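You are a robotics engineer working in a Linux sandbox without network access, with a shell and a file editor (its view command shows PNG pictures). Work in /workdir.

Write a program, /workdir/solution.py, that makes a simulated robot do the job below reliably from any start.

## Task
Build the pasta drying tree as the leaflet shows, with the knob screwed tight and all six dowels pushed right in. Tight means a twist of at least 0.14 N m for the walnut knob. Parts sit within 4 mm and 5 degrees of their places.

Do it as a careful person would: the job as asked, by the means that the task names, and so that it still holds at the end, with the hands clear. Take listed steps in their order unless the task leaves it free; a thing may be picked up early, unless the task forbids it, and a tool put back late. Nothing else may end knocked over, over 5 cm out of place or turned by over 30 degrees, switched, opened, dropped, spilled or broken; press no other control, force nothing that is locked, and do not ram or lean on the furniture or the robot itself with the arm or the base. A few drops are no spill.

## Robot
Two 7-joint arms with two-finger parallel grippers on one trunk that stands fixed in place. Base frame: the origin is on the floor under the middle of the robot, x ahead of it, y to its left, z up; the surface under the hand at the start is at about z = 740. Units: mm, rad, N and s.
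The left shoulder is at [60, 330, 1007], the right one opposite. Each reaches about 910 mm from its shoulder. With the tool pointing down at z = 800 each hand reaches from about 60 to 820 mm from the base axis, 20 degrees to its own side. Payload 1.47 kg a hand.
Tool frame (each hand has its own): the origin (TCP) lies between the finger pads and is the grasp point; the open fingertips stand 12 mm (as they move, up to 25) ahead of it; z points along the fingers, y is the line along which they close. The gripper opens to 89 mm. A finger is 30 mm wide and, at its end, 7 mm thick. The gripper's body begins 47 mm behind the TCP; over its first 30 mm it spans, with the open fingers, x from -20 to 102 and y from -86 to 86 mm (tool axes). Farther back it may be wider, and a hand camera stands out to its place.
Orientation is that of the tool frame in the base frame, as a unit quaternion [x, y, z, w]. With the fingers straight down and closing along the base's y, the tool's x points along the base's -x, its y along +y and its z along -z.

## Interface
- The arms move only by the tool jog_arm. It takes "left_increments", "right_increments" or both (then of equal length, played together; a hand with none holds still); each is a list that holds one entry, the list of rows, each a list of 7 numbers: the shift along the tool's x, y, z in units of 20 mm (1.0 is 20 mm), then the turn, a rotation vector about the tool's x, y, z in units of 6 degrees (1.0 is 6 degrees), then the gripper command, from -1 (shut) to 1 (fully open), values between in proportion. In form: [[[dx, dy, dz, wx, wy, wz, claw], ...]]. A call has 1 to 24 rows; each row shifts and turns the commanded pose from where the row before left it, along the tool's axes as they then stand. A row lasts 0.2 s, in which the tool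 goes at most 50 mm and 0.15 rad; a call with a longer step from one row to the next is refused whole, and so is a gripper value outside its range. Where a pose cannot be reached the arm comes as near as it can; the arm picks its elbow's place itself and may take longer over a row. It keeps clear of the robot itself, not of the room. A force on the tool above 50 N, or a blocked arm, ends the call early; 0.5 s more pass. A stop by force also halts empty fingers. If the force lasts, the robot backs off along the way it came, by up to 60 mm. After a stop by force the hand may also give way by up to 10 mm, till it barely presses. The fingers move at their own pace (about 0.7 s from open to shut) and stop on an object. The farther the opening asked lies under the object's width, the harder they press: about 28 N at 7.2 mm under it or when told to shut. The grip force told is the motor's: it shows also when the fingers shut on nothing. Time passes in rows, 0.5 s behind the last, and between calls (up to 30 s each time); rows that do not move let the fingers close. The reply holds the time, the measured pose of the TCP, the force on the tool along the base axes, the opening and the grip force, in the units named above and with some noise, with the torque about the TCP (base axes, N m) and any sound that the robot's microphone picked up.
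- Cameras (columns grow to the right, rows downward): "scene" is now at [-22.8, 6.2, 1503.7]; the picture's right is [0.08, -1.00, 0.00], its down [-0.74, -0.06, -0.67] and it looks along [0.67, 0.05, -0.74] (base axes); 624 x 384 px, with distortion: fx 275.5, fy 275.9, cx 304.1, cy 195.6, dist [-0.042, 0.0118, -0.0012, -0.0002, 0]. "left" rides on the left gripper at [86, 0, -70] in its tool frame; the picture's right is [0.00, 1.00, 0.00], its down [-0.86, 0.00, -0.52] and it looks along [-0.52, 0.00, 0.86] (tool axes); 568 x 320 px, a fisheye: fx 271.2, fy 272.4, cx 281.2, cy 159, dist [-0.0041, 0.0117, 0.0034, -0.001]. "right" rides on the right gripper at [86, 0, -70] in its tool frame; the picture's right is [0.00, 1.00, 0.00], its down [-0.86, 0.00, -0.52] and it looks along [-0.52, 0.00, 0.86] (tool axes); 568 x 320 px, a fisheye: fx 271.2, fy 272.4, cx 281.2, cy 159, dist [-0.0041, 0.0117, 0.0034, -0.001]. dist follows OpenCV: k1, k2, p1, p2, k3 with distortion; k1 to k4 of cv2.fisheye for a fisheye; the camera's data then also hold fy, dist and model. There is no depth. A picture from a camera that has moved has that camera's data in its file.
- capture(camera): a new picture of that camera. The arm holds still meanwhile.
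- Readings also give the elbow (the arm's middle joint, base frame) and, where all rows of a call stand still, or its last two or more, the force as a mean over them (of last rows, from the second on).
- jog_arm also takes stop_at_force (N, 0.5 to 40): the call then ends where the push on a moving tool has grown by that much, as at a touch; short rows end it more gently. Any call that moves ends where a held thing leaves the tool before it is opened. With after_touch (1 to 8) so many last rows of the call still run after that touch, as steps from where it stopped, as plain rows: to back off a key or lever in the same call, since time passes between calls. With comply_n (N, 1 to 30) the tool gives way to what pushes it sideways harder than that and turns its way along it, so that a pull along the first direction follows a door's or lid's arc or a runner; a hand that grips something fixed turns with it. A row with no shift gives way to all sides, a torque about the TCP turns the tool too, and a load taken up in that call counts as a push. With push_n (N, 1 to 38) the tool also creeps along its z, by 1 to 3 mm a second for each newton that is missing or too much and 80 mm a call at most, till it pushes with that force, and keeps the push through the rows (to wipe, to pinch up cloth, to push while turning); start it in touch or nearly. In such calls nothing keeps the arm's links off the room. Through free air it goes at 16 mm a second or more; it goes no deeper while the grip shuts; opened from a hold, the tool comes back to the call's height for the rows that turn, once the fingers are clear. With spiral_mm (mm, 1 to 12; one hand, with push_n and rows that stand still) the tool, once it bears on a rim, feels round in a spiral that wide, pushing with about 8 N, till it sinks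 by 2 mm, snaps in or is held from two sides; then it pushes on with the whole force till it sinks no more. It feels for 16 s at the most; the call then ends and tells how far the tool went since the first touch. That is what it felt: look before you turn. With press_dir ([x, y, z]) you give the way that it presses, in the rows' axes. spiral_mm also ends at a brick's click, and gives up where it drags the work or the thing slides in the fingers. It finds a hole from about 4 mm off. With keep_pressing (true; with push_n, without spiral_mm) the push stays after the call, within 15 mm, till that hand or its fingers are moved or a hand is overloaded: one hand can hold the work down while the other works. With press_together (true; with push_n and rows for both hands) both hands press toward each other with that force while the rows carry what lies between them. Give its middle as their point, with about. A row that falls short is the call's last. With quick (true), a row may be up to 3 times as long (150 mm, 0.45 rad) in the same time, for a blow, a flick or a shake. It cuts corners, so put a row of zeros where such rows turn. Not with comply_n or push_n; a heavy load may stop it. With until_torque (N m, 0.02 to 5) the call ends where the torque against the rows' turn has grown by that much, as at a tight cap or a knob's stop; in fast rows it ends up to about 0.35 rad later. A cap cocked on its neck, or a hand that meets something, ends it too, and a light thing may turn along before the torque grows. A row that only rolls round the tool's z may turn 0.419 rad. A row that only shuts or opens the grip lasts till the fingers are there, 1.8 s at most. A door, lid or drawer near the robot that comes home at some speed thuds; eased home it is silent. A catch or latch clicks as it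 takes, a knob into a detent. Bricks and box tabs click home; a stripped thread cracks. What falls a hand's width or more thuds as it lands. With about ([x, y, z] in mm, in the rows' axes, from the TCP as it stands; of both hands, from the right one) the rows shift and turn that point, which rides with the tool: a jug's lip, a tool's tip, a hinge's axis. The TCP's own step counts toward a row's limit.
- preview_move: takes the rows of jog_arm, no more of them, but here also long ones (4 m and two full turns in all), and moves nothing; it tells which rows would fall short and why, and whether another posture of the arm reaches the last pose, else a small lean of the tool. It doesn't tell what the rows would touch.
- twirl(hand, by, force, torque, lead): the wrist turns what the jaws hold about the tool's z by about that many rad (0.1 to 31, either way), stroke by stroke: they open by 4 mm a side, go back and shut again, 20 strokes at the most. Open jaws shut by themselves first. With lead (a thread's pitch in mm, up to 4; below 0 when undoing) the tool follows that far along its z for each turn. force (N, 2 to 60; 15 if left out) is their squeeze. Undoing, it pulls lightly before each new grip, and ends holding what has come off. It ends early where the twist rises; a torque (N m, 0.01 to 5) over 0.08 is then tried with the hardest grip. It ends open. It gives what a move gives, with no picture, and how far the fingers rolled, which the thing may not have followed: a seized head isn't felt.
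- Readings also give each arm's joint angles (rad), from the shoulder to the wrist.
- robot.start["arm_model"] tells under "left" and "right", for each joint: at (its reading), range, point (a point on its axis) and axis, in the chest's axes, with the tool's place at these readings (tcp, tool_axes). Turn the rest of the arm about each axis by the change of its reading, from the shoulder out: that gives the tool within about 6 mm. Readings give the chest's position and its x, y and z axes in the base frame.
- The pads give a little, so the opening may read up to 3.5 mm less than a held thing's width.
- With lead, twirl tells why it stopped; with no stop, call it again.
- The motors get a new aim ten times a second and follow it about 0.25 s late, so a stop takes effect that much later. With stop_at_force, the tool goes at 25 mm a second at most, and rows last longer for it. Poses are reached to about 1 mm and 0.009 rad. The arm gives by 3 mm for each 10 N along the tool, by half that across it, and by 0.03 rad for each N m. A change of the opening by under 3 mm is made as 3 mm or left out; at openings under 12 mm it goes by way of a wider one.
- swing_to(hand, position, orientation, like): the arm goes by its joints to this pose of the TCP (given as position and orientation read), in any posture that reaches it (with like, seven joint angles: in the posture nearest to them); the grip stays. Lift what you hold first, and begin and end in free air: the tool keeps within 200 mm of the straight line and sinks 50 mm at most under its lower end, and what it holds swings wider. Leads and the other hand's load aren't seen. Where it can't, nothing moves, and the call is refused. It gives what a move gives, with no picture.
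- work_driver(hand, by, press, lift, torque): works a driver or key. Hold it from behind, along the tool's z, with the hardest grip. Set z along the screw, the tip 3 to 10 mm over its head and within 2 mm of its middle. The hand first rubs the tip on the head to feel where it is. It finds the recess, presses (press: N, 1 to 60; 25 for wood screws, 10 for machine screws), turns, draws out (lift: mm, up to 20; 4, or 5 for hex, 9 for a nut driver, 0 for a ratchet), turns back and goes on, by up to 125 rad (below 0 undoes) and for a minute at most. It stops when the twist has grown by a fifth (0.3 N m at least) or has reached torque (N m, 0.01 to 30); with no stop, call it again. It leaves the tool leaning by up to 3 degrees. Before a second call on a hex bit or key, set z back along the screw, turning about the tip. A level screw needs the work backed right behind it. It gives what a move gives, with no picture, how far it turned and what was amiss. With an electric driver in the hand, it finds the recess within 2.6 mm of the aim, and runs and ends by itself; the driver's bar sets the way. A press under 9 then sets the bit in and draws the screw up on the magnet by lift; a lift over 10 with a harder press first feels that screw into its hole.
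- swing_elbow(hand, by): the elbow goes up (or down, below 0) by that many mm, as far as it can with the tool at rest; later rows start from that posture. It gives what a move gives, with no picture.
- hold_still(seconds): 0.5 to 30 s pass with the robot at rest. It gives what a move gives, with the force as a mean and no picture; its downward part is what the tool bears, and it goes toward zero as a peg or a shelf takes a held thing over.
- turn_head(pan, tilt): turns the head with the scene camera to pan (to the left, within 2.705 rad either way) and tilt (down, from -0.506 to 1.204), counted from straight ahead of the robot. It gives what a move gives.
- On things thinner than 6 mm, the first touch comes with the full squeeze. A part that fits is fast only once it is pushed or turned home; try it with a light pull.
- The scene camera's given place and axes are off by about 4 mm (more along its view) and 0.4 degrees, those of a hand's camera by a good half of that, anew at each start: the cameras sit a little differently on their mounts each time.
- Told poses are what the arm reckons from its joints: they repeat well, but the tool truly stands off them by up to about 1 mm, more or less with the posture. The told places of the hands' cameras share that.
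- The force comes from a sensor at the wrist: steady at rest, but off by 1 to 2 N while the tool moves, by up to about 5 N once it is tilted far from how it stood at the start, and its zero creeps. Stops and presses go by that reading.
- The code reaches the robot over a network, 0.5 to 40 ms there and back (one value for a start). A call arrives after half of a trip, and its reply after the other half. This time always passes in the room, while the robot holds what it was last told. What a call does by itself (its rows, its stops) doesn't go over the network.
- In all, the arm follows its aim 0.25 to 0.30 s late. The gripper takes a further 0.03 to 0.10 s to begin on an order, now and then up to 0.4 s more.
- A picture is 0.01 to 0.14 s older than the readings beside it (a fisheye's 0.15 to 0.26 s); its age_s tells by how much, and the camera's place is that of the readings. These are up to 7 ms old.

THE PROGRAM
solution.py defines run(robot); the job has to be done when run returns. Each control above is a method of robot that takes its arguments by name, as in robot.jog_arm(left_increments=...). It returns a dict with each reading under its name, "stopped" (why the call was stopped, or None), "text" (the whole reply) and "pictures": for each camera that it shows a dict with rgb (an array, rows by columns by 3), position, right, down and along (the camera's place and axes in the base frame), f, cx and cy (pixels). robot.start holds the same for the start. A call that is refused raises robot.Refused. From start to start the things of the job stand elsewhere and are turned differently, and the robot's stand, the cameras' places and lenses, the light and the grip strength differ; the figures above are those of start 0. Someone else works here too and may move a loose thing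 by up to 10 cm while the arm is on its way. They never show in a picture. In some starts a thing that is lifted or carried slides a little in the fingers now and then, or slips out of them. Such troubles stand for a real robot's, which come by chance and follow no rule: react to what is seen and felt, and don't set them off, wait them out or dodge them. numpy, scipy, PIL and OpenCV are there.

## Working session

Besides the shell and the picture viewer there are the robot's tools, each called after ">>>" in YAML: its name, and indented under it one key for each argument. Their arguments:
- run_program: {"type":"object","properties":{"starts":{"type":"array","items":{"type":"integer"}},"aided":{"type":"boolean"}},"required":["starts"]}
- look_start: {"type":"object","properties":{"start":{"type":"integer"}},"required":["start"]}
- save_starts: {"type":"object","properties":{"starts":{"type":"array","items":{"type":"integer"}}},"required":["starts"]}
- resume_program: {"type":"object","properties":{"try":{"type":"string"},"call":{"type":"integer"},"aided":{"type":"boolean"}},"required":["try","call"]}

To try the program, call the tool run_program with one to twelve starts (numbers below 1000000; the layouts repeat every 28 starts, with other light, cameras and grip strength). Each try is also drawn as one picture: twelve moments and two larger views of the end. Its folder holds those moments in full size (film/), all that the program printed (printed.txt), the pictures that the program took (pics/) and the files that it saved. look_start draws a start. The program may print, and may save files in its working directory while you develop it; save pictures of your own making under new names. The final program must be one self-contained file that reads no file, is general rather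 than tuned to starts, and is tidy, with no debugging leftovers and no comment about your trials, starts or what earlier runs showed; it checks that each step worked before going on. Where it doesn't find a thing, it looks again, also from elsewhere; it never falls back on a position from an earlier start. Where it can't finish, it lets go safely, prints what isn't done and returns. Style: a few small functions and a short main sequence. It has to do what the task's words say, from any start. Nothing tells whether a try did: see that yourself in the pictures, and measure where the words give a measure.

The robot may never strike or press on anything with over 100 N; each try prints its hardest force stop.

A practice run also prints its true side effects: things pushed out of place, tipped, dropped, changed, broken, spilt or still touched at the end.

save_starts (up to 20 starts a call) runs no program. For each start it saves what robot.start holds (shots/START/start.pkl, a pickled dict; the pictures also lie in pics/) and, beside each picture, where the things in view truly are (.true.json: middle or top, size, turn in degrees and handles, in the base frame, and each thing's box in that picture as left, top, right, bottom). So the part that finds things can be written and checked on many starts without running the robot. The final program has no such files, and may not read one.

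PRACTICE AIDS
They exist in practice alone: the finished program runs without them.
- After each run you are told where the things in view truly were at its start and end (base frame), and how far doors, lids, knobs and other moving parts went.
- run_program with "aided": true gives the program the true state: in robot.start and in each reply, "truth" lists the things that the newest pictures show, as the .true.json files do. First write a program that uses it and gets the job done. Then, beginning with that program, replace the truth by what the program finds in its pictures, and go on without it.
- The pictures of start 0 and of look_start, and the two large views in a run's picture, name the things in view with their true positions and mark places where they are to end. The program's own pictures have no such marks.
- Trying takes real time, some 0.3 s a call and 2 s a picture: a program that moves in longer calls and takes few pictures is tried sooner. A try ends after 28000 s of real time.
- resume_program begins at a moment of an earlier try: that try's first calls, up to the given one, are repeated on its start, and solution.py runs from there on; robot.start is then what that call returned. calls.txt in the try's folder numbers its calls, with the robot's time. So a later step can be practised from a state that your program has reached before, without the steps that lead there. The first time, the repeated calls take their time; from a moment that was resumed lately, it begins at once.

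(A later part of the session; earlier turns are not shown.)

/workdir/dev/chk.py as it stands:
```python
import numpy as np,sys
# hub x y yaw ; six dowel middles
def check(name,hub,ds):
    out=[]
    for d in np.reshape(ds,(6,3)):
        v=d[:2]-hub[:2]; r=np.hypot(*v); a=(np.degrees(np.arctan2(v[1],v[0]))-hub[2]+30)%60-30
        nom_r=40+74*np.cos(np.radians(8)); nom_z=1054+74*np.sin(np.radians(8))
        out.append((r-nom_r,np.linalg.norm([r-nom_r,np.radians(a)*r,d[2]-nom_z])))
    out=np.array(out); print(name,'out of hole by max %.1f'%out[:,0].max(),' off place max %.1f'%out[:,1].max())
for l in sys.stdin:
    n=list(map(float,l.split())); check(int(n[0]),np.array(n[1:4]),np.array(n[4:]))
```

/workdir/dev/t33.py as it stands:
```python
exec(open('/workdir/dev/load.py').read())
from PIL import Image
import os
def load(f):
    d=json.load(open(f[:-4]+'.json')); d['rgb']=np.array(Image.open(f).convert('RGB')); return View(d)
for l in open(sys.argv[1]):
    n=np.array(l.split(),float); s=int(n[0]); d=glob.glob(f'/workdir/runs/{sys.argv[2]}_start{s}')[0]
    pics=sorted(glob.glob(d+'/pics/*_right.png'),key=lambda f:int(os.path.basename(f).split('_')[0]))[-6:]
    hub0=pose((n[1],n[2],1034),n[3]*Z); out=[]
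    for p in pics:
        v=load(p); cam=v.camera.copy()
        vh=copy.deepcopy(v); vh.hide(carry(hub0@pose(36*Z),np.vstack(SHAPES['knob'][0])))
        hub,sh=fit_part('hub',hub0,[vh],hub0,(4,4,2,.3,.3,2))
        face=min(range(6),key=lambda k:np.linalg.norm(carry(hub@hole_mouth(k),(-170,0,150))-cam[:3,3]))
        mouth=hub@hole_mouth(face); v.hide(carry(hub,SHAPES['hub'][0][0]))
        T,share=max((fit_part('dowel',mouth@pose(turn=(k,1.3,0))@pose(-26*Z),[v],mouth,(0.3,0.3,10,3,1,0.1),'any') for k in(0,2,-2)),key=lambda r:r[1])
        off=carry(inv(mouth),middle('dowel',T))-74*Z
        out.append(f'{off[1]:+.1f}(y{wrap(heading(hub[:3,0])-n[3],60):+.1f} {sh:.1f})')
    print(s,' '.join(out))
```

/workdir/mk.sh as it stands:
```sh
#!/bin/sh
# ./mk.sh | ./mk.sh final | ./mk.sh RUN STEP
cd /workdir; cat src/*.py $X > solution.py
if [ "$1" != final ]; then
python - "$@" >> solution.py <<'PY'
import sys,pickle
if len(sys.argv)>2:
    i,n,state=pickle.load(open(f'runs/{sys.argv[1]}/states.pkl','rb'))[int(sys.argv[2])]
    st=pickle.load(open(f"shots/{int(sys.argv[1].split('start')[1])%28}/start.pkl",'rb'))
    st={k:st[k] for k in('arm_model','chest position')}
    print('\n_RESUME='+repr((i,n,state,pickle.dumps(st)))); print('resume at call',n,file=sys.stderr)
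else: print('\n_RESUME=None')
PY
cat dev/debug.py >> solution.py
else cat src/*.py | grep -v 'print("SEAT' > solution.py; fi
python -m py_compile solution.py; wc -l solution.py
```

```bash
cd /workdir; cat > /tmp/ends2.txt <<'EOF'
374 552 -173 41 445 -136 1062 466 -247 1062 573 -284 1062 659 -210 1062 637 -99 1063 531 -62 1064
375 567 -190 41 460 -154 1062 482 -265 1062 590 -301 1062 674 -226 1062 652 -115 1063 546 -79 1064
376 542 -179 -138 435 -143 1062 458 -255 1062 564 -290 1062 650 -214 1063 627 -104 1062 519 -68 1063
377 589 -192 -18 481 -158 1062 504 -268 1062 613 -303 1063 697 -226 1063 672 -116 1063 565 -82 1064
EOF
python dev/chk.py < /tmp/ends2.txt; python dev/t33.py /tmp/ends2.txt 059
for r in 374 375 376 377; do echo $r; grep -a "SEAT seen" runs/059_start$r/log.txt | awk '{$1="";$2="";$3="";$4=""; print}' | tr '\n' ';' | sed 's/  */ /g'; echo; done
n=$(grep -an "SEAT seen left 2" runs/059_start375/log.txt | head -1 | cut -d: -f1); sed -n "$n,$((n+50))p" runs/059_start375/log.txt | grep -av "swing_to\|hold_still\|go_both\|truth\|FIT" | cut -c1-170 | head -26
```

```text
374 out of hole by max 0.2  off place max 2.4
375 out of hole by max 0.1  off place max 2.7
376 out of hole by max 0.2  off place max 2.8
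377 out of hole by max 0.7  off place max 2.5
374 -0.6(y-0.2 0.5) -0.5(y-0.1 0.6) -0.7(y+0.0 0.5) -0.5(y+0.1 0.7) -0.5(y-0.3 0.4) -0.8(y-0.2 0.5)
375 +0.7(y+0.2 0.5) +0.5(y+0.3 0.5) +0.9(y+0.1 0.6) +0.8(y+0.1 0.5) +0.7(y+0.4 0.4) -0.5(y+0.2 0.5)
376 -0.2(y-0.6 0.5) +0.2(y-0.3 0.5) -0.9(y-0.5 0.6) +0.7(y-0.5 0.8) -0.3(y-0.4 0.4) +0.1(y-0.3 0.5)
377 +0.4(y+0.2 0.4) -1.2(y+0.6 0.6) +1.1(y+0.2 0.5) +2.0(y-0.9 0.5) +1.4(y+0.4 0.3) -0.2(y+0.4 0.5)
374
 left 0 25.9 [-1. 1. -0.] 0.91; left 1 26.0 [-0.8 1. -0. ] 0.91; left 2 21.9 [-0.6 1. 0. ] 0.93; left 2 25.9 [-0.4 2. -0. ] 0.92; left 3 25.7 [-1.9 1.9 0. ] 0.9; left 4 26.0 [-0.4 2.1 -0. ] 0.94; left 5 25.6 [-1.4 2. 0. ] 0.84; right 0 26.2 [0.2 1.3 0. ] 0.96; right 1 26.0 [0. 2.2 0. ] 0.96; right 2 26.4 [-0.1 2.1 -0. ] 0.97; right 3 26.6 [-0.4 1.5 -0. ] 0.97; right 4 27.3 [0.2 1.1 0. ] 0.98; right 5 26.5 [0.2 0.6 0. ] 0.97;
375
 left 0 13.1 [-0.4 1.4 0. ] 0.94; left 0 26.9 [-0.4 0.9 -0. ] 0.83; left 1 27.0 [-0.7 0.7 0. ] 0.99; left 2 26.8 [-1.1 0.7 0. ] 0.91; left 3 26.6 [-0.8 1.8 -0. ] 0.97; left 4 27.0 [-0.6 0.7 0. ] 0.89; left 5 26.8 [-1.1 0.5 0. ] 0.96; right 0 26.8 [-0.6 1. -0. ] 1.0; right 1 26.7 [-0.6 0.8 0. ] 0.99; right 2 26.9 [-0.6 1.1 -0. ] 0.99; right 3 26.5 [-0.5 2.1 -0. ] 0.96; right 4 26.9 [-0.6 0.8 0. ] 0.99; right 5 26.0 [0.4 0.7 0. ] 0.99;
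376
 left 0 27.4 [-0.4 2.1 -0. ] 0.98; left 1 26.4 [-0.4 2.1 -0. ] 0.97; left 2 27.0 [-0.8 0.7 0. ] 0.98; left 3 26.8 [-0.7 1. 0. ] 0.95; left 4 6.3 [-0.8 2.6 0. ] 0.88; left 4 27.0 [-0.6 1. 0. ] 0.95; left 5 26.2 [-1.3 0.8 0. ] 0.93; right 0 27.0 [ 0.3 1.1 -0. ] 0.97; right 1 26.9 [-0.6 1.6 -0. ] 0.98; right 2 26.6 [0.4 2. 0. ] 0.99; right 3 26.3 [-0.6 2. -0. ] 0.96; right 4 27.5 [-0.1 1.1 -0. ] 0.95; right 5 27.3 [-0.2 0.3 0. ] 0.99;
377
 left 0 26.4 [-0.6 0.8 -0. ] 0.95; left 1 26.9 [-1.7 1.2 0. ] 0.77; left 2 25.7 [-0.4 1.7 -0. ] 0.93; left 3 26.3 [-1.4 1.9 -0. ] 0.91; left 4 26.8 [-1.4 1.1 0. ] 0.92; left 5 27.1 [-1.3 1.1 0. ] 0.94; right 0 26.8 [-0.2 1.5 -0. ] 0.96; right 1 26.1 [0.3 2. 0. ] 0.96; right 2 26.1 [-0.5 1.9 -0. ] 0.96; right 3 26.6 [-0.5 1.5 0. ] 0.94; right 4 26.6 [-0.3 1.6 0. ] 0.98; right 5 26.0 [0.2 2. 0. ] 0.97;
453 ## SEAT seen left 2 26.8 [-1.1  0.7  0. ] 0.91
454 t772/4.0 jog_arm l grip<push_end<push_home<fit_dowel  [ 531.6  -19.4 1164. ] F [-0.2  0.4  1.3] M [0.11, 0.0, 0.02] w 0.0  
459 t780/5.0 jog_arm l go<push_end<push_home<fit_dowel {'stop_at_force': 3} [ 514.8   44.5 1079.3] F [-0.2  0.3  1.1] M [0.16, 0.04, 0.03] w 0.0  
460 t781/2.2 jog_arm l go<push_end<push_home<fit_dowel {'stop_at_force': 3} [ 513.9   43.8 1080.2] F [-0.2  0.4  1.2] M [0.17, 0.03, 0.02] w 0.0  
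460 ## SEAT 0.0 0.0 [0. 0. 0.] [0. 0. 0.] 80.1
461 ## SEAT 3.6 0.8 [0.3 0.1 0. ] [-0.7  2.7 -0.3] 80.1
462 ## SEAT 5.2 4.1 [0.3 0.  0.2] [ 0.4  1.3 -0.2] 80.1
463 ## SEAT 6.0 8.0 [0.3 0.  0.2] [-0.7  0.5 -0.4] 80.1
464 ## SEAT 6.7 12.6 [ 0.3  0.1 -0.5] [ 0.3  0.  -0.2] 80.1
465 ## SEAT 6.8 17.5 [ 0.2  0.1 -0.6] [ 0.1  0.  -0.2] 80.1
466 ## SEAT 7.1 22.6 [ 0.1  0.  -0.1] [ 0.  -0.1 -0.2] 80.1
467 ## SEAT 7.3 27.7 [ 0.2  0.1 -0.6] [-0.1 -0.3 -0.2] 80.1
468 ## SEAT 7.5 32.3 [ 0.2  0.2 -0.8] [ 0.4 -0.5 -0.1] 80.1
469 ## SEAT 7.3 36.1 [ 1.2  0.3 -0.5] [-0.2 -0.6 -0.1] 80.1
469 ## SEAT 7.3 36.1 [ 1.2  0.3 -0.5] [-0.2 -0.6 -0.1] 80.1
470 ## SEAT 7.1 24.6 [ 0.6  0.2 -0.5] [ 0.  -0.3 -0.2] 80.1
471 ## SEAT 6.0 12.4 [0.1 0.  0.1] [ 0.1  0.4 -0.2] 80.1
472 ## SEAT 5.5 5.0 [-0.5 -0.2  0.4] [-0.2  0.4 -0.2] 80.1
473 ## SEAT 5.5 2.6 [-0.2 -0.1  0.6] [0.  0.3 0.7] 80.1
474 ## SEAT 5.7 0.8 [-0.5 -0.1  0.2] [0.1 0.3 0.5] 80.1
476 t796/3.1 jog_arm l go<push_end<push_home<fit_dowel  [ 512.3   68.1 1082.5] F [0.  0.3 1.4] M [0.2, 0.04, 0.0] w 0.0  
477 t798/2.8 jog_arm r grip<release_hub<push_home<fit_dowel  [ 567.2 -192.3 1076.8] F [-0.1 -0.1  0.2] M [0.03, -0.03, -0.01] w 88.9  
478 t799/1.4 jog_arm r go<release_hub<push_home<fit_dowel  [ 567.2 -192.6 1127. ] F [ 0.  -0.1 -0.1] M [0.03, -0.03, -0.02] w 88.9  
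478 == STEP 7 fit_dowel cpu20 pic46 3
482 t804/2.1 jog_arm r go<hold_hub<turn_hub<turn_tree<fit_dowel {'stop_at_force': 6} [ 567.1 -191.7 1087.2] F [-0.1 -0.1  0.1] M [0.02, -0.04, -0.01] w 88.9  
483 t805/0.9 jog_arm r go<hold_hub<turn_hub<turn_tree<fit_dowel {'stop_at_force': 6} [ 567.2 -191.6 1087.2] F [0.  0.  0.2] M [0.01, -0.02, -0.01] w 88.9  
```

```bash
cd /workdir; ./mk.sh final; awk 'length>120' solution.py; grep -n 'print(\|_log\|truth\|pickle\|SEAT ' solution.py; grep -n '^ *#\|  # ' solution.py; cp solution.py /tmp/solution_060.py; rm -rf /tmp/src_060; cp -r src /tmp/src_060
```

```text
1436 solution.py
1419:            print(f"Setback: {trouble}")
1436:    print("Not done: " + ", ".join(missing) if missing else "The drying tree is built.")
30:# ---------------------------------------------------------------- geometry
91:# ---------------------------------------------------------------- shapes of the parts
108:# Each part: convex solids, the colour channel that sets it off, and rims of dark holes.
135:# ---------------------------------------------------------------- seeing
311:# For each thing: the height of its map, its size, its possible headings and its patches of colour.
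396:# ---------------------------------------------------------------- moving
659:# ---------------------------------------------------------------- the things on the table
661:# The ways a thing may rest, the usual one first: the height of its middle, its heading, tilt and roll.
848:# ---------------------------------------------------------------- handling parts
850:# For each part: the opening to come with, and the range of the opening once it is held.
1068:# ---------------------------------------------------------------- the steps
1070:# For each part: what it sits on, how high, how deep it goes on, and from where its seat is seen.
```

>>> run_program:
  starts: [1036,1037,1038,1039,1040,1041,1042,1043,1044,1045,1046,1047]

```text
start 1036: the program ran to its end; ended at 1447 s after 960 calls; force stops 0; side effects: none; picture: runs/060_start1036/film.png
truly, at the start (base frame, mm): marble foot middle [598.0, 57.0, 772.0], turned -100.0 degrees; beech post middle [647.0, -217.0, 753.0], turned 102.0 degrees; six-sided hub middle [780.0, -83.0, 758.0], turned 51.0 degrees; birch dowel middle [562.0, 335.0, 757.0], turned -5.0 degrees; birch dowel middle [602.0, 332.0, 757.0], turned -5.0 degrees; birch dowel middle [642.0, 328.0, 757.0], turned -5.0 degrees; birch dowel middle [683.0, 325.0, 757.0], turned 175.0 degrees; birch dowel middle [721.0, 322.0, 757.0], turned -5.0 degrees; birch dowel middle [761.0, 318.0, 757.0], turned -5.0 degrees; walnut knob middle [735.0, -249.0, 758.0], turned -46.0 degrees; dowel rest middle [662.0, 327.0, 748.0], turned -95.0 degrees
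truly, at the end (base frame, mm): marble foot middle [579.0, -182.0, 772.0], turned -15.0 degrees; beech post middle [579.0, -182.0, 922.0], turned 104.0 degrees; six-sided hub middle [579.0, -181.0, 1052.0], turned 162.0 degrees; birch dowel middle [472.0, -146.0, 1062.0], turned 103.0 degrees; birch dowel middle [494.0, -256.0, 1062.0], turned 159.0 degrees; birch dowel middle [602.0, -292.0, 1062.0], turned -140.0 degrees; birch dowel middle [687.0, -218.0, 1063.0], turned 40.0 degrees; birch dowel middle [665.0, -107.0, 1064.0], turned 98.0 degrees; birch dowel middle [556.0, -71.0, 1063.0], turned 12.0 degrees; walnut knob middle [579.0, -182.0, 1088.0], turned 45.0 degrees
Setback: the dowel has slipped out of the fingers
The drying tree is built.

start 1037: the program ran to its end; ended at 1353 s after 922 calls; force stops 0; side effects: none; picture: runs/060_start1037/film.png
truly, at the start (base frame, mm): marble foot middle [739.0, -99.0, 772.0], turned -106.0 degrees; beech post middle [605.0, -378.0, 753.0], turned 99.0 degrees; six-sided hub middle [538.0, -117.0, 758.0], turned 71.0 degrees; birch dowel middle [569.0, 215.0, 757.0], turned 18.0 degrees; birch dowel middle [607.0, 227.0, 757.0], turned 18.0 degrees; birch dowel middle [645.0, 239.0, 757.0], turned 18.0 degrees; birch dowel middle [684.0, 252.0, 757.0], turned -162.0 degrees; birch dowel middle [721.0, 264.0, 757.0], turned 18.0 degrees; birch dowel middle [759.0, 276.0, 757.0], turned 18.0 degrees; walnut knob middle [687.0, -361.0, 758.0], turned -29.0 degrees; dowel rest middle [665.0, 245.0, 748.0], turned -72.0 degrees
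truly, at the end (base frame, mm): marble foot middle [563.0, -181.0, 772.0], turned -75.0 degrees; beech post middle [563.0, -181.0, 922.0], turned 43.0 degrees; six-sided hub middle [563.0, -181.0, 1052.0], turned 162.0 degrees; birch dowel middle [455.0, -145.0, 1062.0], turned 107.0 degrees; birch dowel middle [478.0, -256.0, 1062.0], turned 166.0 degrees; birch dowel middle [585.0, -292.0, 1062.0], turned -137.0 degrees; birch dowel middle [670.0, -216.0, 1063.0], turned 41.0 degrees; birch dowel middle [647.0, -105.0, 1064.0], turned -13.0 degrees; birch dowel middle [540.0, -70.0, 1063.0], turned 42.0 degrees; walnut knob middle [563.0, -181.0, 1088.0], turned 41.0 degrees
The drying tree is built.

start 1038: the program ran to its end; ended at 1376 s after 959 calls; force stops 0; side effects: none; picture: runs/060_start1038/film.png
truly, at the start (base frame, mm): marble foot middle [627.0, -56.0, 772.0], turned -87.0 degrees; beech post middle [610.0, -445.0, 753.0], turned 108.0 degrees; six-sided hub middle [760.0, -340.0, 758.0], turned 20.0 degrees; birch dowel middle [499.0, 172.0, 757.0], turned 11.0 degrees; birch dowel middle [538.0, 180.0, 757.0], turned 11.0 degrees; birch dowel middle [577.0, 187.0, 757.0], turned 11.0 degrees; birch dowel middle [618.0, 195.0, 757.0], turned -169.0 degrees; birch dowel middle [656.0, 202.0, 757.0], turned 11.0 degrees; birch dowel middle [695.0, 209.0, 757.0], turned 11.0 degrees; walnut knob middle [748.0, -191.0, 758.0], turned 55.0 degrees
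truly, at the end (base frame, mm): marble foot middle [547.0, -175.0, 772.0], turned -15.0 degrees; beech post middle [547.0, -175.0, 922.0], turned -76.0 degrees; six-sided hub middle [547.0, -175.0, 1052.0], turned 163.0 degrees; birch dowel middle [439.0, -141.0, 1062.0], turned 101.0 degrees; birch dowel middle [463.0, -251.0, 1062.0], turned 161.0 degrees; birch dowel middle [572.0, -285.0, 1063.0], turned -138.0 degrees; birch dowel middle [655.0, -208.0, 1063.0], turned 39.0 degrees; birch dowel middle [523.0, -64.0, 1062.0], turned 138.0 degrees; birch dowel middle [630.0, -98.0, 1064.0], turned -13.0 degrees; walnut knob middle [547.0, -175.0, 1088.0], turned 105.0 degrees
Setback: the post has slipped out of the fingers
Setback: the dowel has slipped out of the fingers
The drying tree is built.

start 1039: the program ran to its end; ended at 1313 s after 883 calls; force stops 0; side effects: none; picture: runs/060_start1039/film.png
truly, at the start (base frame, mm): marble foot middle [626.0, -81.0, 772.0], turned 169.0 degrees; beech post middle [596.0, -411.0, 753.0], turned 73.0 degrees; six-sided hub middle [736.0, -305.0, 758.0], turned -71.0 degrees; birch dowel middle [544.0, 193.0, 757.0], turned -11.0 degrees; birch dowel middle [583.0, 185.0, 757.0], turned -11.0 degrees; birch dowel middle [622.0, 177.0, 757.0], turned -11.0 degrees; birch dowel middle [663.0, 169.0, 757.0], turned 169.0 degrees; birch dowel middle [701.0, 161.0, 757.0], turned -11.0 degrees; birch dowel middle [740.0, 153.0, 757.0], turned -11.0 degrees; walnut knob middle [695.0, -418.0, 758.0], turned -162.0 degrees; dowel rest middle [643.0, 173.0, 748.0], turned -101.0 degrees
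truly, at the end (base frame, mm): marble foot middle [572.0, -181.0, 772.0], turned -75.0 degrees; beech post middle [572.0, -181.0, 922.0], turned 44.0 degrees; six-sided hub middle [572.0, -180.0, 1052.0], turned -19.0 degrees; birch dowel middle [465.0, -144.0, 1062.0], turned 103.0 degrees; birch dowel middle [487.0, -255.0, 1062.0], turned 165.0 degrees; birch dowel middle [594.0, -292.0, 1062.0], turned -138.0 degrees; birch dowel middle [679.0, -216.0, 1063.0], turned 33.0 degrees; birch dowel middle [657.0, -106.0, 1063.0], turned -16.0 degrees; birch dowel middle [549.0, -70.0, 1063.0], turned 100.0 degrees; walnut knob middle [572.0, -181.0, 1088.0], turned -75.0 degrees
The drying tree is built.

start 1040: the program ran to its end; ended at 1327 s after 914 calls; force stops 0; side effects: none; picture: runs/060_start1040/film.png
truly, at the start (base frame, mm): marble foot middle [590.0, -36.0, 772.0], turned 173.0 degrees; beech post middle [438.0, -254.0, 753.0], turned 87.0 degrees; six-sided hub middle [601.0, -215.0, 758.0], turned -16.0 degrees; birch dowel middle [520.0, 258.0, 757.0], turned -20.0 degrees; birch dowel middle [558.0, 244.0, 757.0], turned -20.0 degrees; birch dowel middle [595.0, 230.0, 757.0], turned -20.0 degrees; birch dowel middle [634.0, 215.0, 757.0], turned 160.0 degrees; birch dowel middle [670.0, 202.0, 757.0], turned -20.0 degrees; birch dowel middle [708.0, 188.0, 757.0], turned -20.0 degrees; walnut knob middle [726.0, -320.0, 758.0], turned 82.0 degrees
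truly, at the end (base frame, mm): marble foot middle [549.0, -186.0, 772.0], turned -75.0 degrees; beech post middle [549.0, -186.0, 922.0], turned 43.0 degrees; six-sided hub middle [549.0, -186.0, 1052.0], turned 102.0 degrees; birch dowel middle [442.0, -150.0, 1062.0], turned 106.0 degrees; birch dowel middle [464.0, -261.0, 1062.0], turned 166.0 degrees; birch dowel middle [573.0, -297.0, 1062.0], turned -137.0 degrees; birch dowel middle [657.0, -221.0, 1062.0], turned 39.0 degrees; birch dowel middle [634.0, -111.0, 1064.0], turned 97.0 degrees; birch dowel middle [526.0, -75.0, 1063.0], turned 158.0 degrees; walnut knob middle [549.0, -186.0, 1088.0], turned -135.0 degrees
The drying tree is built.

start 1041: the program ran to its end; ended at 1458 s after 996 calls; force stops 0; side effects: none; picture: runs/060_start1041/film.png
truly, at the start (base frame, mm): marble foot middle [673.0, -29.0, 772.0], turned 128.0 degrees; beech post middle [501.0, -276.0, 753.0], turned 84.0 degrees; six-sided hub middle [668.0, -355.0, 758.0], turned 6.0 degrees; birch dowel middle [541.0, 233.0, 757.0], turned 15.0 degrees; birch dowel middle [580.0, 243.0, 757.0], turned 15.0 degrees; birch dowel middle [618.0, 253.0, 757.0], turned 15.0 degrees; birch dowel middle [658.0, 264.0, 757.0], turned -165.0 degrees; birch dowel middle [696.0, 274.0, 757.0], turned 15.0 degrees; birch dowel middle [734.0, 284.0, 757.0], turned 15.0 degrees; walnut knob middle [770.0, -211.0, 758.0], turned 47.0 degrees; dowel rest middle [638.0, 258.0, 748.0], turned -75.0 degrees
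truly, at the end (base frame, mm): marble foot middle [566.0, -182.0, 772.0], turned 165.0 degrees; beech post middle [566.0, -182.0, 922.0], turned 104.0 degrees; six-sided hub middle [566.0, -182.0, 1052.0], turned -17.0 degrees; birch dowel middle [457.0, -148.0, 1062.0], turned 105.0 degrees; birch dowel middle [482.0, -258.0, 1062.0], turned 164.0 degrees; birch dowel middle [590.0, -292.0, 1062.0], turned -140.0 degrees; birch dowel middle [674.0, -215.0, 1063.0], turned 39.0 degrees; birch dowel middle [649.0, -105.0, 1062.0], turned -19.0 degrees; birch dowel middle [542.0, -71.0, 1065.0], turned 47.0 degrees; walnut knob middle [566.0, -182.0, 1088.0], turned 105.0 degrees
Setback: the knob has slipped out of the fingers
The drying tree is built.

start 1042: the program ran to its end; ended at 1274 s after 879 calls; force stops 0; side effects: none; picture: runs/060_start1042/film.png
truly, at the start (base frame, mm): marble foot middle [607.0, -19.0, 772.0], turned 12.0 degrees; beech post middle [441.0, -352.0, 753.0], turned 89.0 degrees; six-sided hub middle [681.0, -182.0, 758.0], turned 93.0 degrees; birch dowel middle [438.0, 300.0, 757.0], turned -10.0 degrees; birch dowel middle [478.0, 293.0, 757.0], turned -10.0 degrees; birch dowel middle [517.0, 287.0, 757.0], turned -10.0 degrees; birch dowel middle [558.0, 279.0, 757.0], turned 170.0 degrees; birch dowel middle [596.0, 273.0, 757.0], turned -10.0 degrees; birch dowel middle [635.0, 266.0, 757.0], turned -10.0 degrees; walnut knob middle [710.0, -279.0, 758.0], turned -157.0 degrees; dowel rest middle [537.0, 283.0, 748.0], turned -100.0 degrees
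truly, at the end (base frame, mm): marble foot middle [557.0, -182.0, 772.0], turned 105.0 degrees; beech post middle [557.0, -182.0, 922.0], turned 163.0 degrees; six-sided hub middle [557.0, -182.0, 1052.0], turned -138.0 degrees; birch dowel middle [450.0, -146.0, 1062.0], turned -139.0 degrees; birch dowel middle [472.0, -257.0, 1063.0], turned 165.0 degrees; birch dowel middle [580.0, -293.0, 1063.0], turned -138.0 degrees; birch dowel middle [665.0, -218.0, 1063.0], turned 40.0 degrees; birch dowel middle [642.0, -107.0, 1063.0], turned -16.0 degrees; birch dowel middle [535.0, -72.0, 1065.0], turned 46.0 degrees; walnut knob middle [557.0, -182.0, 1088.0], turned -75.0 degrees
The drying tree is built.

start 1043: the program ran to its end; ended at 1442 s after 957 calls; force stops 0; side effects: none; picture: runs/060_start1043/film.png
truly, at the start (base frame, mm): marble foot middle [688.0, 64.0, 772.0], turned 154.0 degrees; beech post middle [420.0, -115.0, 753.0], turned 89.0 degrees; six-sided hub middle [469.0, 153.0, 758.0], turned -175.0 degrees; birch dowel middle [568.0, 425.0, 757.0], turned -30.0 degrees; birch dowel middle [603.0, 405.0, 757.0], turned -30.0 degrees; birch dowel middle [637.0, 386.0, 757.0], turned -30.0 degrees; birch dowel middle [673.0, 365.0, 757.0], turned 150.0 degrees; birch dowel middle [707.0, 346.0, 757.0], turned -30.0 degrees; birch dowel middle [742.0, 326.0, 757.0], turned -30.0 degrees; walnut knob middle [622.0, -250.0, 758.0], turned 87.0 degrees; dowel rest middle [655.0, 375.0, 748.0], turned -120.0 degrees
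truly, at the end (base frame, mm): marble foot middle [550.0, -174.0, 772.0], turned -135.0 degrees; beech post middle [550.0, -174.0, 922.0], turned 104.0 degrees; six-sided hub middle [550.0, -174.0, 1052.0], turned -78.0 degrees; birch dowel middle [443.0, -139.0, 1062.0], turned -142.0 degrees; birch dowel middle [467.0, -250.0, 1062.0], turned -79.0 degrees; birch dowel middle [574.0, -285.0, 1063.0], turned -20.0 degrees; birch dowel middle [658.0, -209.0, 1063.0], turned -77.0 degrees; birch dowel middle [634.0, -98.0, 1063.0], turned 99.0 degrees; birch dowel middle [526.0, -64.0, 1064.0], turned 156.0 degrees; walnut knob middle [550.0, -174.0, 1088.0], turned 105.0 degrees
Setback: the hub has slipped out of the fingers
The drying tree is built.

start 1044: the program ran to its end; ended at 1283 s after 861 calls; force stops 0; side effects: none; picture: runs/060_start1044/film.png
truly, at the start (base frame, mm): marble foot middle [604.0, 85.0, 772.0], turned -55.0 degrees; beech post middle [498.0, -207.0, 753.0], turned 80.0 degrees; six-sided hub middle [654.0, -344.0, 758.0], turned 112.0 degrees; birch dowel middle [506.0, 342.0, 757.0], turned 10.0 degrees; birch dowel middle [545.0, 349.0, 757.0], turned 10.0 degrees; birch dowel middle [585.0, 356.0, 757.0], turned 10.0 degrees; birch dowel middle [625.0, 364.0, 757.0], turned -170.0 degrees; birch dowel middle [663.0, 371.0, 757.0], turned 10.0 degrees; birch dowel middle [703.0, 378.0, 757.0], turned 10.0 degrees; walnut knob middle [708.0, -247.0, 758.0], turned -85.0 degrees; dowel rest middle [605.0, 360.0, 748.0], turned -80.0 degrees
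truly, at the end (base frame, mm): marble foot middle [551.0, -182.0, 772.0], turned -16.0 degrees; beech post middle [550.0, -182.0, 922.0], turned 103.0 degrees; six-sided hub middle [550.0, -182.0, 1052.0], turned 162.0 degrees; birch dowel middle [443.0, -146.0, 1062.0], turned 104.0 degrees; birch dowel middle [466.0, -258.0, 1063.0], turned 164.0 degrees; birch dowel middle [573.0, -293.0, 1062.0], turned -142.0 degrees; birch dowel middle [658.0, -218.0, 1063.0], turned 37.0 degrees; birch dowel middle [635.0, -107.0, 1064.0], turned -15.0 degrees; birch dowel middle [527.0, -72.0, 1064.0], turned 44.0 degrees; walnut knob middle [550.0, -182.0, 1088.0], turned -18.0 degrees
The drying tree is built.

start 1045: the program ran to its end; ended at 1487 s after 1016 calls; force stops 0; side effects: none; picture: runs/060_start1045/film.png
truly, at the start (base frame, mm): marble foot middle [612.0, -107.0, 772.0], turned -119.0 degrees; beech post middle [480.0, -441.0, 753.0], turned 79.0 degrees; six-sided hub middle [659.0, -292.0, 758.0], turned 10.0 degrees; birch dowel middle [510.0, 157.0, 757.0], turned 5.0 degrees; birch dowel middle [550.0, 160.0, 757.0], turned 5.0 degrees; birch dowel middle [590.0, 164.0, 757.0], turned 5.0 degrees; birch dowel middle [631.0, 167.0, 757.0], turned -175.0 degrees; birch dowel middle [669.0, 171.0, 757.0], turned 5.0 degrees; birch dowel middle [709.0, 174.0, 757.0], turned 5.0 degrees; walnut knob middle [773.0, -355.0, 758.0], turned -78.0 degrees; dowel rest middle [610.0, 166.0, 748.0], turned -85.0 degrees
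truly, at the end (base frame, mm): marble foot middle [559.0, -183.0, 772.0], turned 94.0 degrees; beech post middle [559.0, -183.0, 922.0], turned -24.0 degrees; six-sided hub middle [559.0, -183.0, 1052.0], turned -143.0 degrees; birch dowel middle [663.0, -227.0, 1062.0], turned -78.0 degrees; birch dowel middle [649.0, -115.0, 1062.0], turned -18.0 degrees; birch dowel middle [545.0, -71.0, 1062.0], turned -177.0 degrees; birch dowel middle [455.0, -139.0, 1062.0], turned -144.0 degrees; birch dowel middle [468.0, -251.0, 1062.0], turned 155.0 degrees; birch dowel middle [573.0, -296.0, 1063.0], turned -143.0 degrees; walnut knob middle [559.0, -183.0, 1088.0], turned 97.0 degrees
Setback: the dowel has slipped out of the fingers
The drying tree is built.

start 1046: the program ran to its end; ended at 1326 s after 890 calls; force stops 0; side effects: none; picture: runs/060_start1046/film.png
truly, at the start (base frame, mm): marble foot middle [435.0, 24.0, 772.0], turned 3.0 degrees; beech post middle [469.0, -276.0, 753.0], turned 101.0 degrees; six-sided hub middle [684.0, -312.0, 758.0], turned -122.0 degrees; birch dowel middle [455.0, 311.0, 757.0], turned -31.0 degrees; birch dowel middle [489.0, 290.0, 757.0], turned -31.0 degrees; birch dowel middle [523.0, 269.0, 757.0], turned -31.0 degrees; birch dowel middle [559.0, 247.0, 757.0], turned 149.0 degrees; birch dowel middle [592.0, 227.0, 757.0], turned -31.0 degrees; birch dowel middle [626.0, 206.0, 757.0], turned -31.0 degrees; walnut knob middle [643.0, -43.0, 758.0], turned -173.0 degrees; dowel rest middle [541.0, 258.0, 748.0], turned -121.0 degrees
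truly, at the end (base frame, mm): marble foot middle [554.0, -172.0, 772.0], turned 105.0 degrees; beech post middle [554.0, -172.0, 922.0], turned -135.0 degrees; six-sided hub middle [554.0, -172.0, 1052.0], turned 103.0 degrees; birch dowel middle [445.0, -140.0, 1062.0], turned -144.0 degrees; birch dowel middle [471.0, -250.0, 1062.0], turned -80.0 degrees; birch dowel middle [579.0, -283.0, 1062.0], turned -140.0 degrees; birch dowel middle [662.0, -206.0, 1062.0], turned 43.0 degrees; birch dowel middle [637.0, -95.0, 1062.0], turned 103.0 degrees; birch dowel middle [528.0, -62.0, 1062.0], turned 162.0 degrees; walnut knob middle [554.0, -172.0, 1088.0], turned -133.0 degrees
The drying tree is built.

start 1047: the program ran to its end; ended at 1215 s after 831 calls; force stops 0; side effects: none; picture: runs/060_start1047/film.png
truly, at the start (base frame, mm): marble foot middle [682.0, -94.0, 772.0], turned 9.0 degrees; beech post middle [549.0, -405.0, 753.0], turned 98.0 degrees; six-sided hub middle [685.0, -339.0, 758.0], turned 51.0 degrees; birch dowel middle [499.0, 142.0, 757.0], turned 7.0 degrees; birch dowel middle [538.0, 147.0, 757.0], turned 7.0 degrees; birch dowel middle [578.0, 152.0, 757.0], turned 7.0 degrees; birch dowel middle [619.0, 157.0, 757.0], turned -173.0 degrees; birch dowel middle [657.0, 161.0, 757.0], turned 7.0 degrees; birch dowel middle [697.0, 166.0, 757.0], turned 7.0 degrees; walnut knob middle [708.0, -475.0, 758.0], turned -35.0 degrees; dowel rest middle [599.0, 154.0, 748.0], turned -83.0 degrees
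truly, at the end (base frame, mm): marble foot middle [567.0, -195.0, 772.0], turned 45.0 degrees; beech post middle [567.0, -194.0, 922.0], turned -16.0 degrees; six-sided hub middle [567.0, -194.0, 1052.0], turned 42.0 degrees; birch dowel middle [459.0, -159.0, 1062.0], turned 105.0 degrees; birch dowel middle [483.0, -270.0, 1062.0], turned -141.0 degrees; birch dowel middle [590.0, -305.0, 1062.0], turned -137.0 degrees; birch dowel middle [675.0, -228.0, 1062.0], turned 36.0 degrees; birch dowel middle [651.0, -119.0, 1062.0], turned -19.0 degrees; birch dowel middle [544.0, -84.0, 1063.0], turned 43.0 degrees; walnut knob middle [567.0, -194.0, 1088.0], turned 44.0 degrees
The drying tree is built.
```

```bash
cd /workdir; cmp solution.py /tmp/solution_060.py && cmp solution.py runs/060_start1047/solution.py && echo same; cat > /tmp/ends3.txt <<'EOF'
1036 579 -181 162 472 -146 1062 494 -256 1062 602 -292 1062 687 -218 1063 665 -107 1064 556 -71 1063
1037 563 -181 162 455 -145 1062 478 -256 1062 585 -292 1062 670 -216 1063 647 -105 1064 540 -70 1063
1038 547 -175 163 439 -141 1062 463 -251 1062 572 -285 1063 655 -208 1063 523 -64 1062 630 -98 1064
1039 572 -180 -19 465 -144 1062 487 -255 1062 594 -292 1062 679 -216 1063 657 -106 1063 549 -70 1063
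1040 549 -186 102 442 -150 1062 464 -261 1062 573 -297 1062 657 -221 1062 634 -111 1064 526 -75 1063
1041 566 -182 -17 457 -148 1062 482 -258 1062 590 -292 1062 674 -215 1063 649 -105 1062 542 -71 1065
1042 557 -182 -138 450 -146 1062 472 -257 1063 580 -293 1063 665 -218 1063 642 -107 1063 535 -72 1065
1043 550 -174 -78 443 -139 1062 467 -250 1062 574 -285 1063 658 -209 1063 634 -98 1063 526 -64 1064
1044 550 -182 162 443 -146 1062 466 -258 1063 573 -293 1062 658 -218 1063 635 -107 1064 527 -72 1064
1045 559 -183 -143 663 -227 1062 649 -115 1062 545 -71 1062 455 -139 1062 468 -251 1062 573 -296 1063
1046 554 -172 103 445 -140 1062 471 -250 1062 579 -283 1062 662 -206 1062 637 -95 1062 528 -62 1062
1047 567 -194 42 459 -159 1062 483 -270 1062 590 -305 1062 675 -228 1062 651 -119 1062 544 -84 1063
EOF
python dev/chk.py < /tmp/ends3.txt; for d in runs/060_start*; do echo $d twirls $(grep -c twirl $d/calls.txt); done; grep -ah "twirl" runs/059_start37[45]/log.txt | cut -c1-330; grep -n "jog_arm" runs/060_start1045/calls.txt | wc -l; ls runs/060_start1045/pics/*.png | tail -24 | xargs -n1 basename | tr '\n' ' '
```

```text
same
1036 out of hole by max 0.9  off place max 2.6
1037 out of hole by max 0.6  off place max 2.8
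1038 out of hole by max 0.3  off place max 2.9
1039 out of hole by max 0.9  off place max 2.5
1040 out of hole by max 0.3  off place max 2.6
1041 out of hole by max 0.9  off place max 2.9
1042 out of hole by max 0.6  off place max 2.6
1043 out of hole by max 0.3  off place max 2.6
1044 out of hole by max 0.6  off place max 2.6
1045 out of hole by max 0.6  off place max 2.4
1046 out of hole by max 0.6  off place max 2.6
1047 out of hole by max 0.2  off place max 2.5
runs/060_start1036 twirls 4
runs/060_start1037 twirls 4
runs/060_start1038 twirls 4
runs/060_start1039 twirls 4
runs/060_start1040 twirls 4
runs/060_start1041 twirls 4
runs/060_start1042 twirls 4
runs/060_start1043 twirls 4
runs/060_start1044 twirls 4
runs/060_start1045 twirls 4
runs/060_start1046 twirls 4
runs/060_start1047 twirls 4
177 t313/50.9 twirl r turn_knob<screw_knob {'by': 10, 'force': 15, 'torque': 0.22, 'lead': 1} [ 551.  -172.2 1099.2] F [ 0.4  0.  -0.3] M [-0.02, 0.06, 0.0] w 48.8  fingers rolled: 10.001 | strokes: 5
180 t357/48.3 twirl r turn_knob<screw_knob {'by': 10, 'force': 15, 'torque': 0.22, 'lead': 1} [ 549.9 -172.3 1105.4] F [ 0.5  0.  -0.2] M [-0.01, 0.07, -0.01] w 49.2  fingers rolled: 10.001 | strokes: 5
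183 t399/46.0 twirl r turn_knob<screw_knob {'by': 10, 'force': 15, 'torque': 0.22, 'lead': 1} [ 550.  -171.6 1104.1] F [ 0.3  0.  -0.1] M [0.0, 0.04, -0.01] w 49.9  fingers rolled: 10.001 | strokes: 4
186 t449/54.8 twirl r turn_knob<screw_knob {'by': 10, 'force': 15, 'torque': 0.22, 'lead': 1} [ 551.2 -172.  1105.4] F [ 0.4  0.  -0.3] M [0.0, 0.06, -0.01] w 49.9 STOP the twist at the wrist rose to the torque asked for fingers rolled: 8.517 | strokes: 5 | stopped: the twist at the wrist rose to the torque asked for
137 t262/51.3 twirl r turn_knob<screw_knob {'by': 10, 'force': 15, 'torque': 0.22, 'lead': 1} [ 568.2 -193.1 1099.1] F [-0.3  0.  -0.2] M [0.01, -0.05, -0.01] w 48.8  fingers rolled: 10.001 | strokes: 5
140 t304/48.6 twirl r turn_knob<screw_knob {'by': 10, 'force': 15, 'torque': 0.22, 'lead': 1} [ 568.  -193.7 1105.5] F [-0.5  0.1 -0.1] M [-0.01, -0.09, -0.01] w 49.3  fingers rolled: 10.001 | strokes: 5
143 t346/49.3 twirl r turn_knob<screw_knob {'by': 10, 'force': 15, 'torque': 0.22, 'lead': 1} [ 568.8 -192.8 1104.2] F [-0.5  0.3 -0.1] M [-0.04, -0.08, 0.0] w 49.3  fingers rolled: 10.001 | strokes: 4
146 t394/54.6 twirl r turn_knob<screw_knob {'by': 10, 'force': 15, 'torque': 0.22, 'lead': 1} [ 568.2 -193.2 1106.3] F [-0.5  0.6 -0.3] M [-0.07, -0.09, -0.01] w 49.3 STOP the twist at the wrist rose to the torque asked for fingers rolled: 8.412 | strokes: 5 | stopped: the twist at the wrist rose to the torque asked for
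537
708_right.png 735_right.png 744_left.png 774_right.png 787_right.png 797_left.png 801_left.png 809_left.png 811_left.png 812_right.png 814_left.png 815_right.png 844_right.png 851_left.png 882_left.png 928_right.png 936_right.png 943_right.png 946_right.png 950_right.png 956_right.png 969_right.png 982_right.png 996_right.png 
```

View /workdir/runs/060_start1045/film.png

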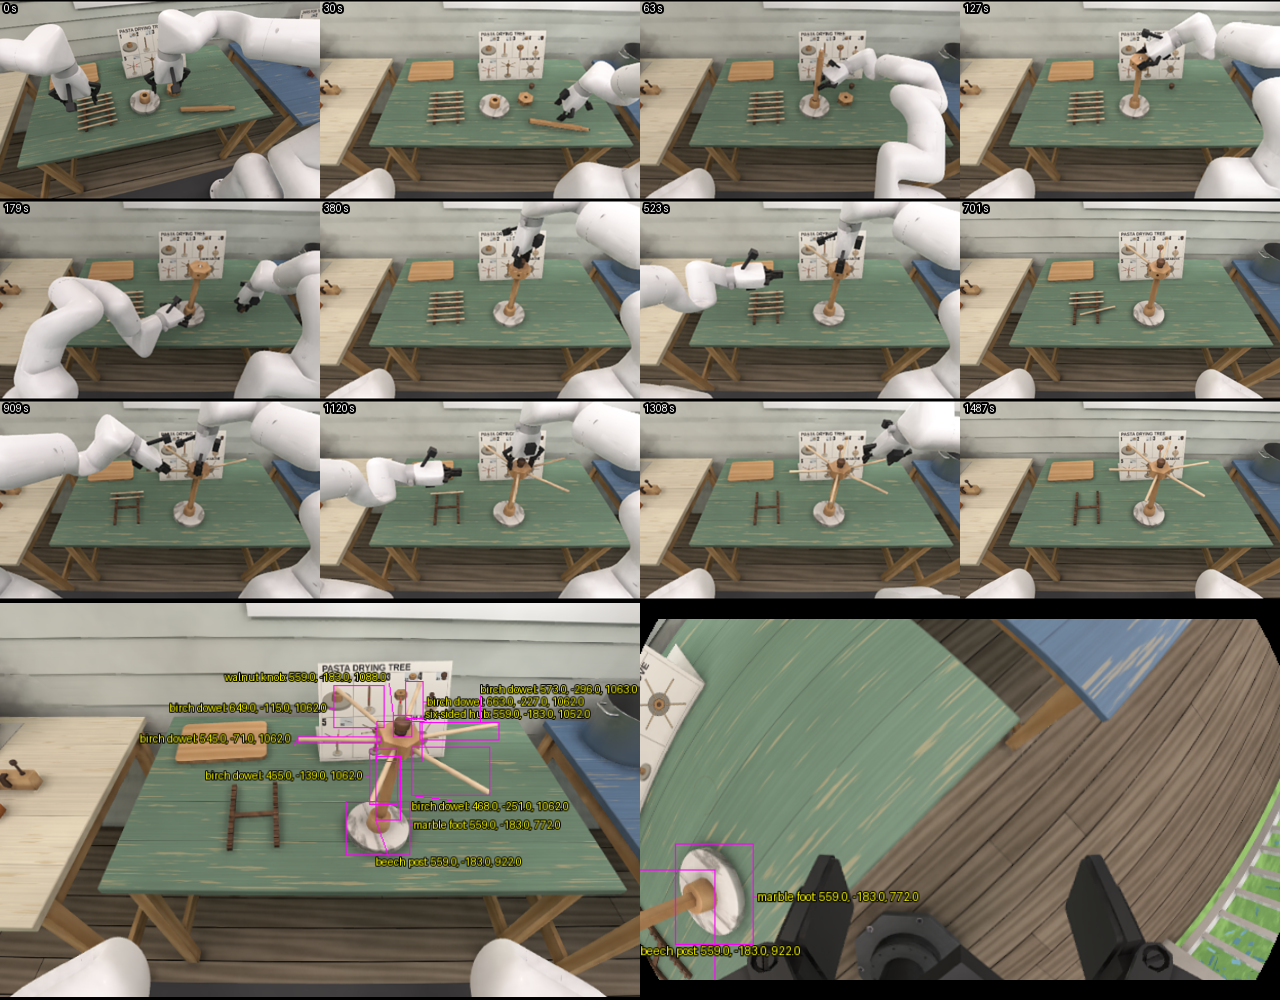

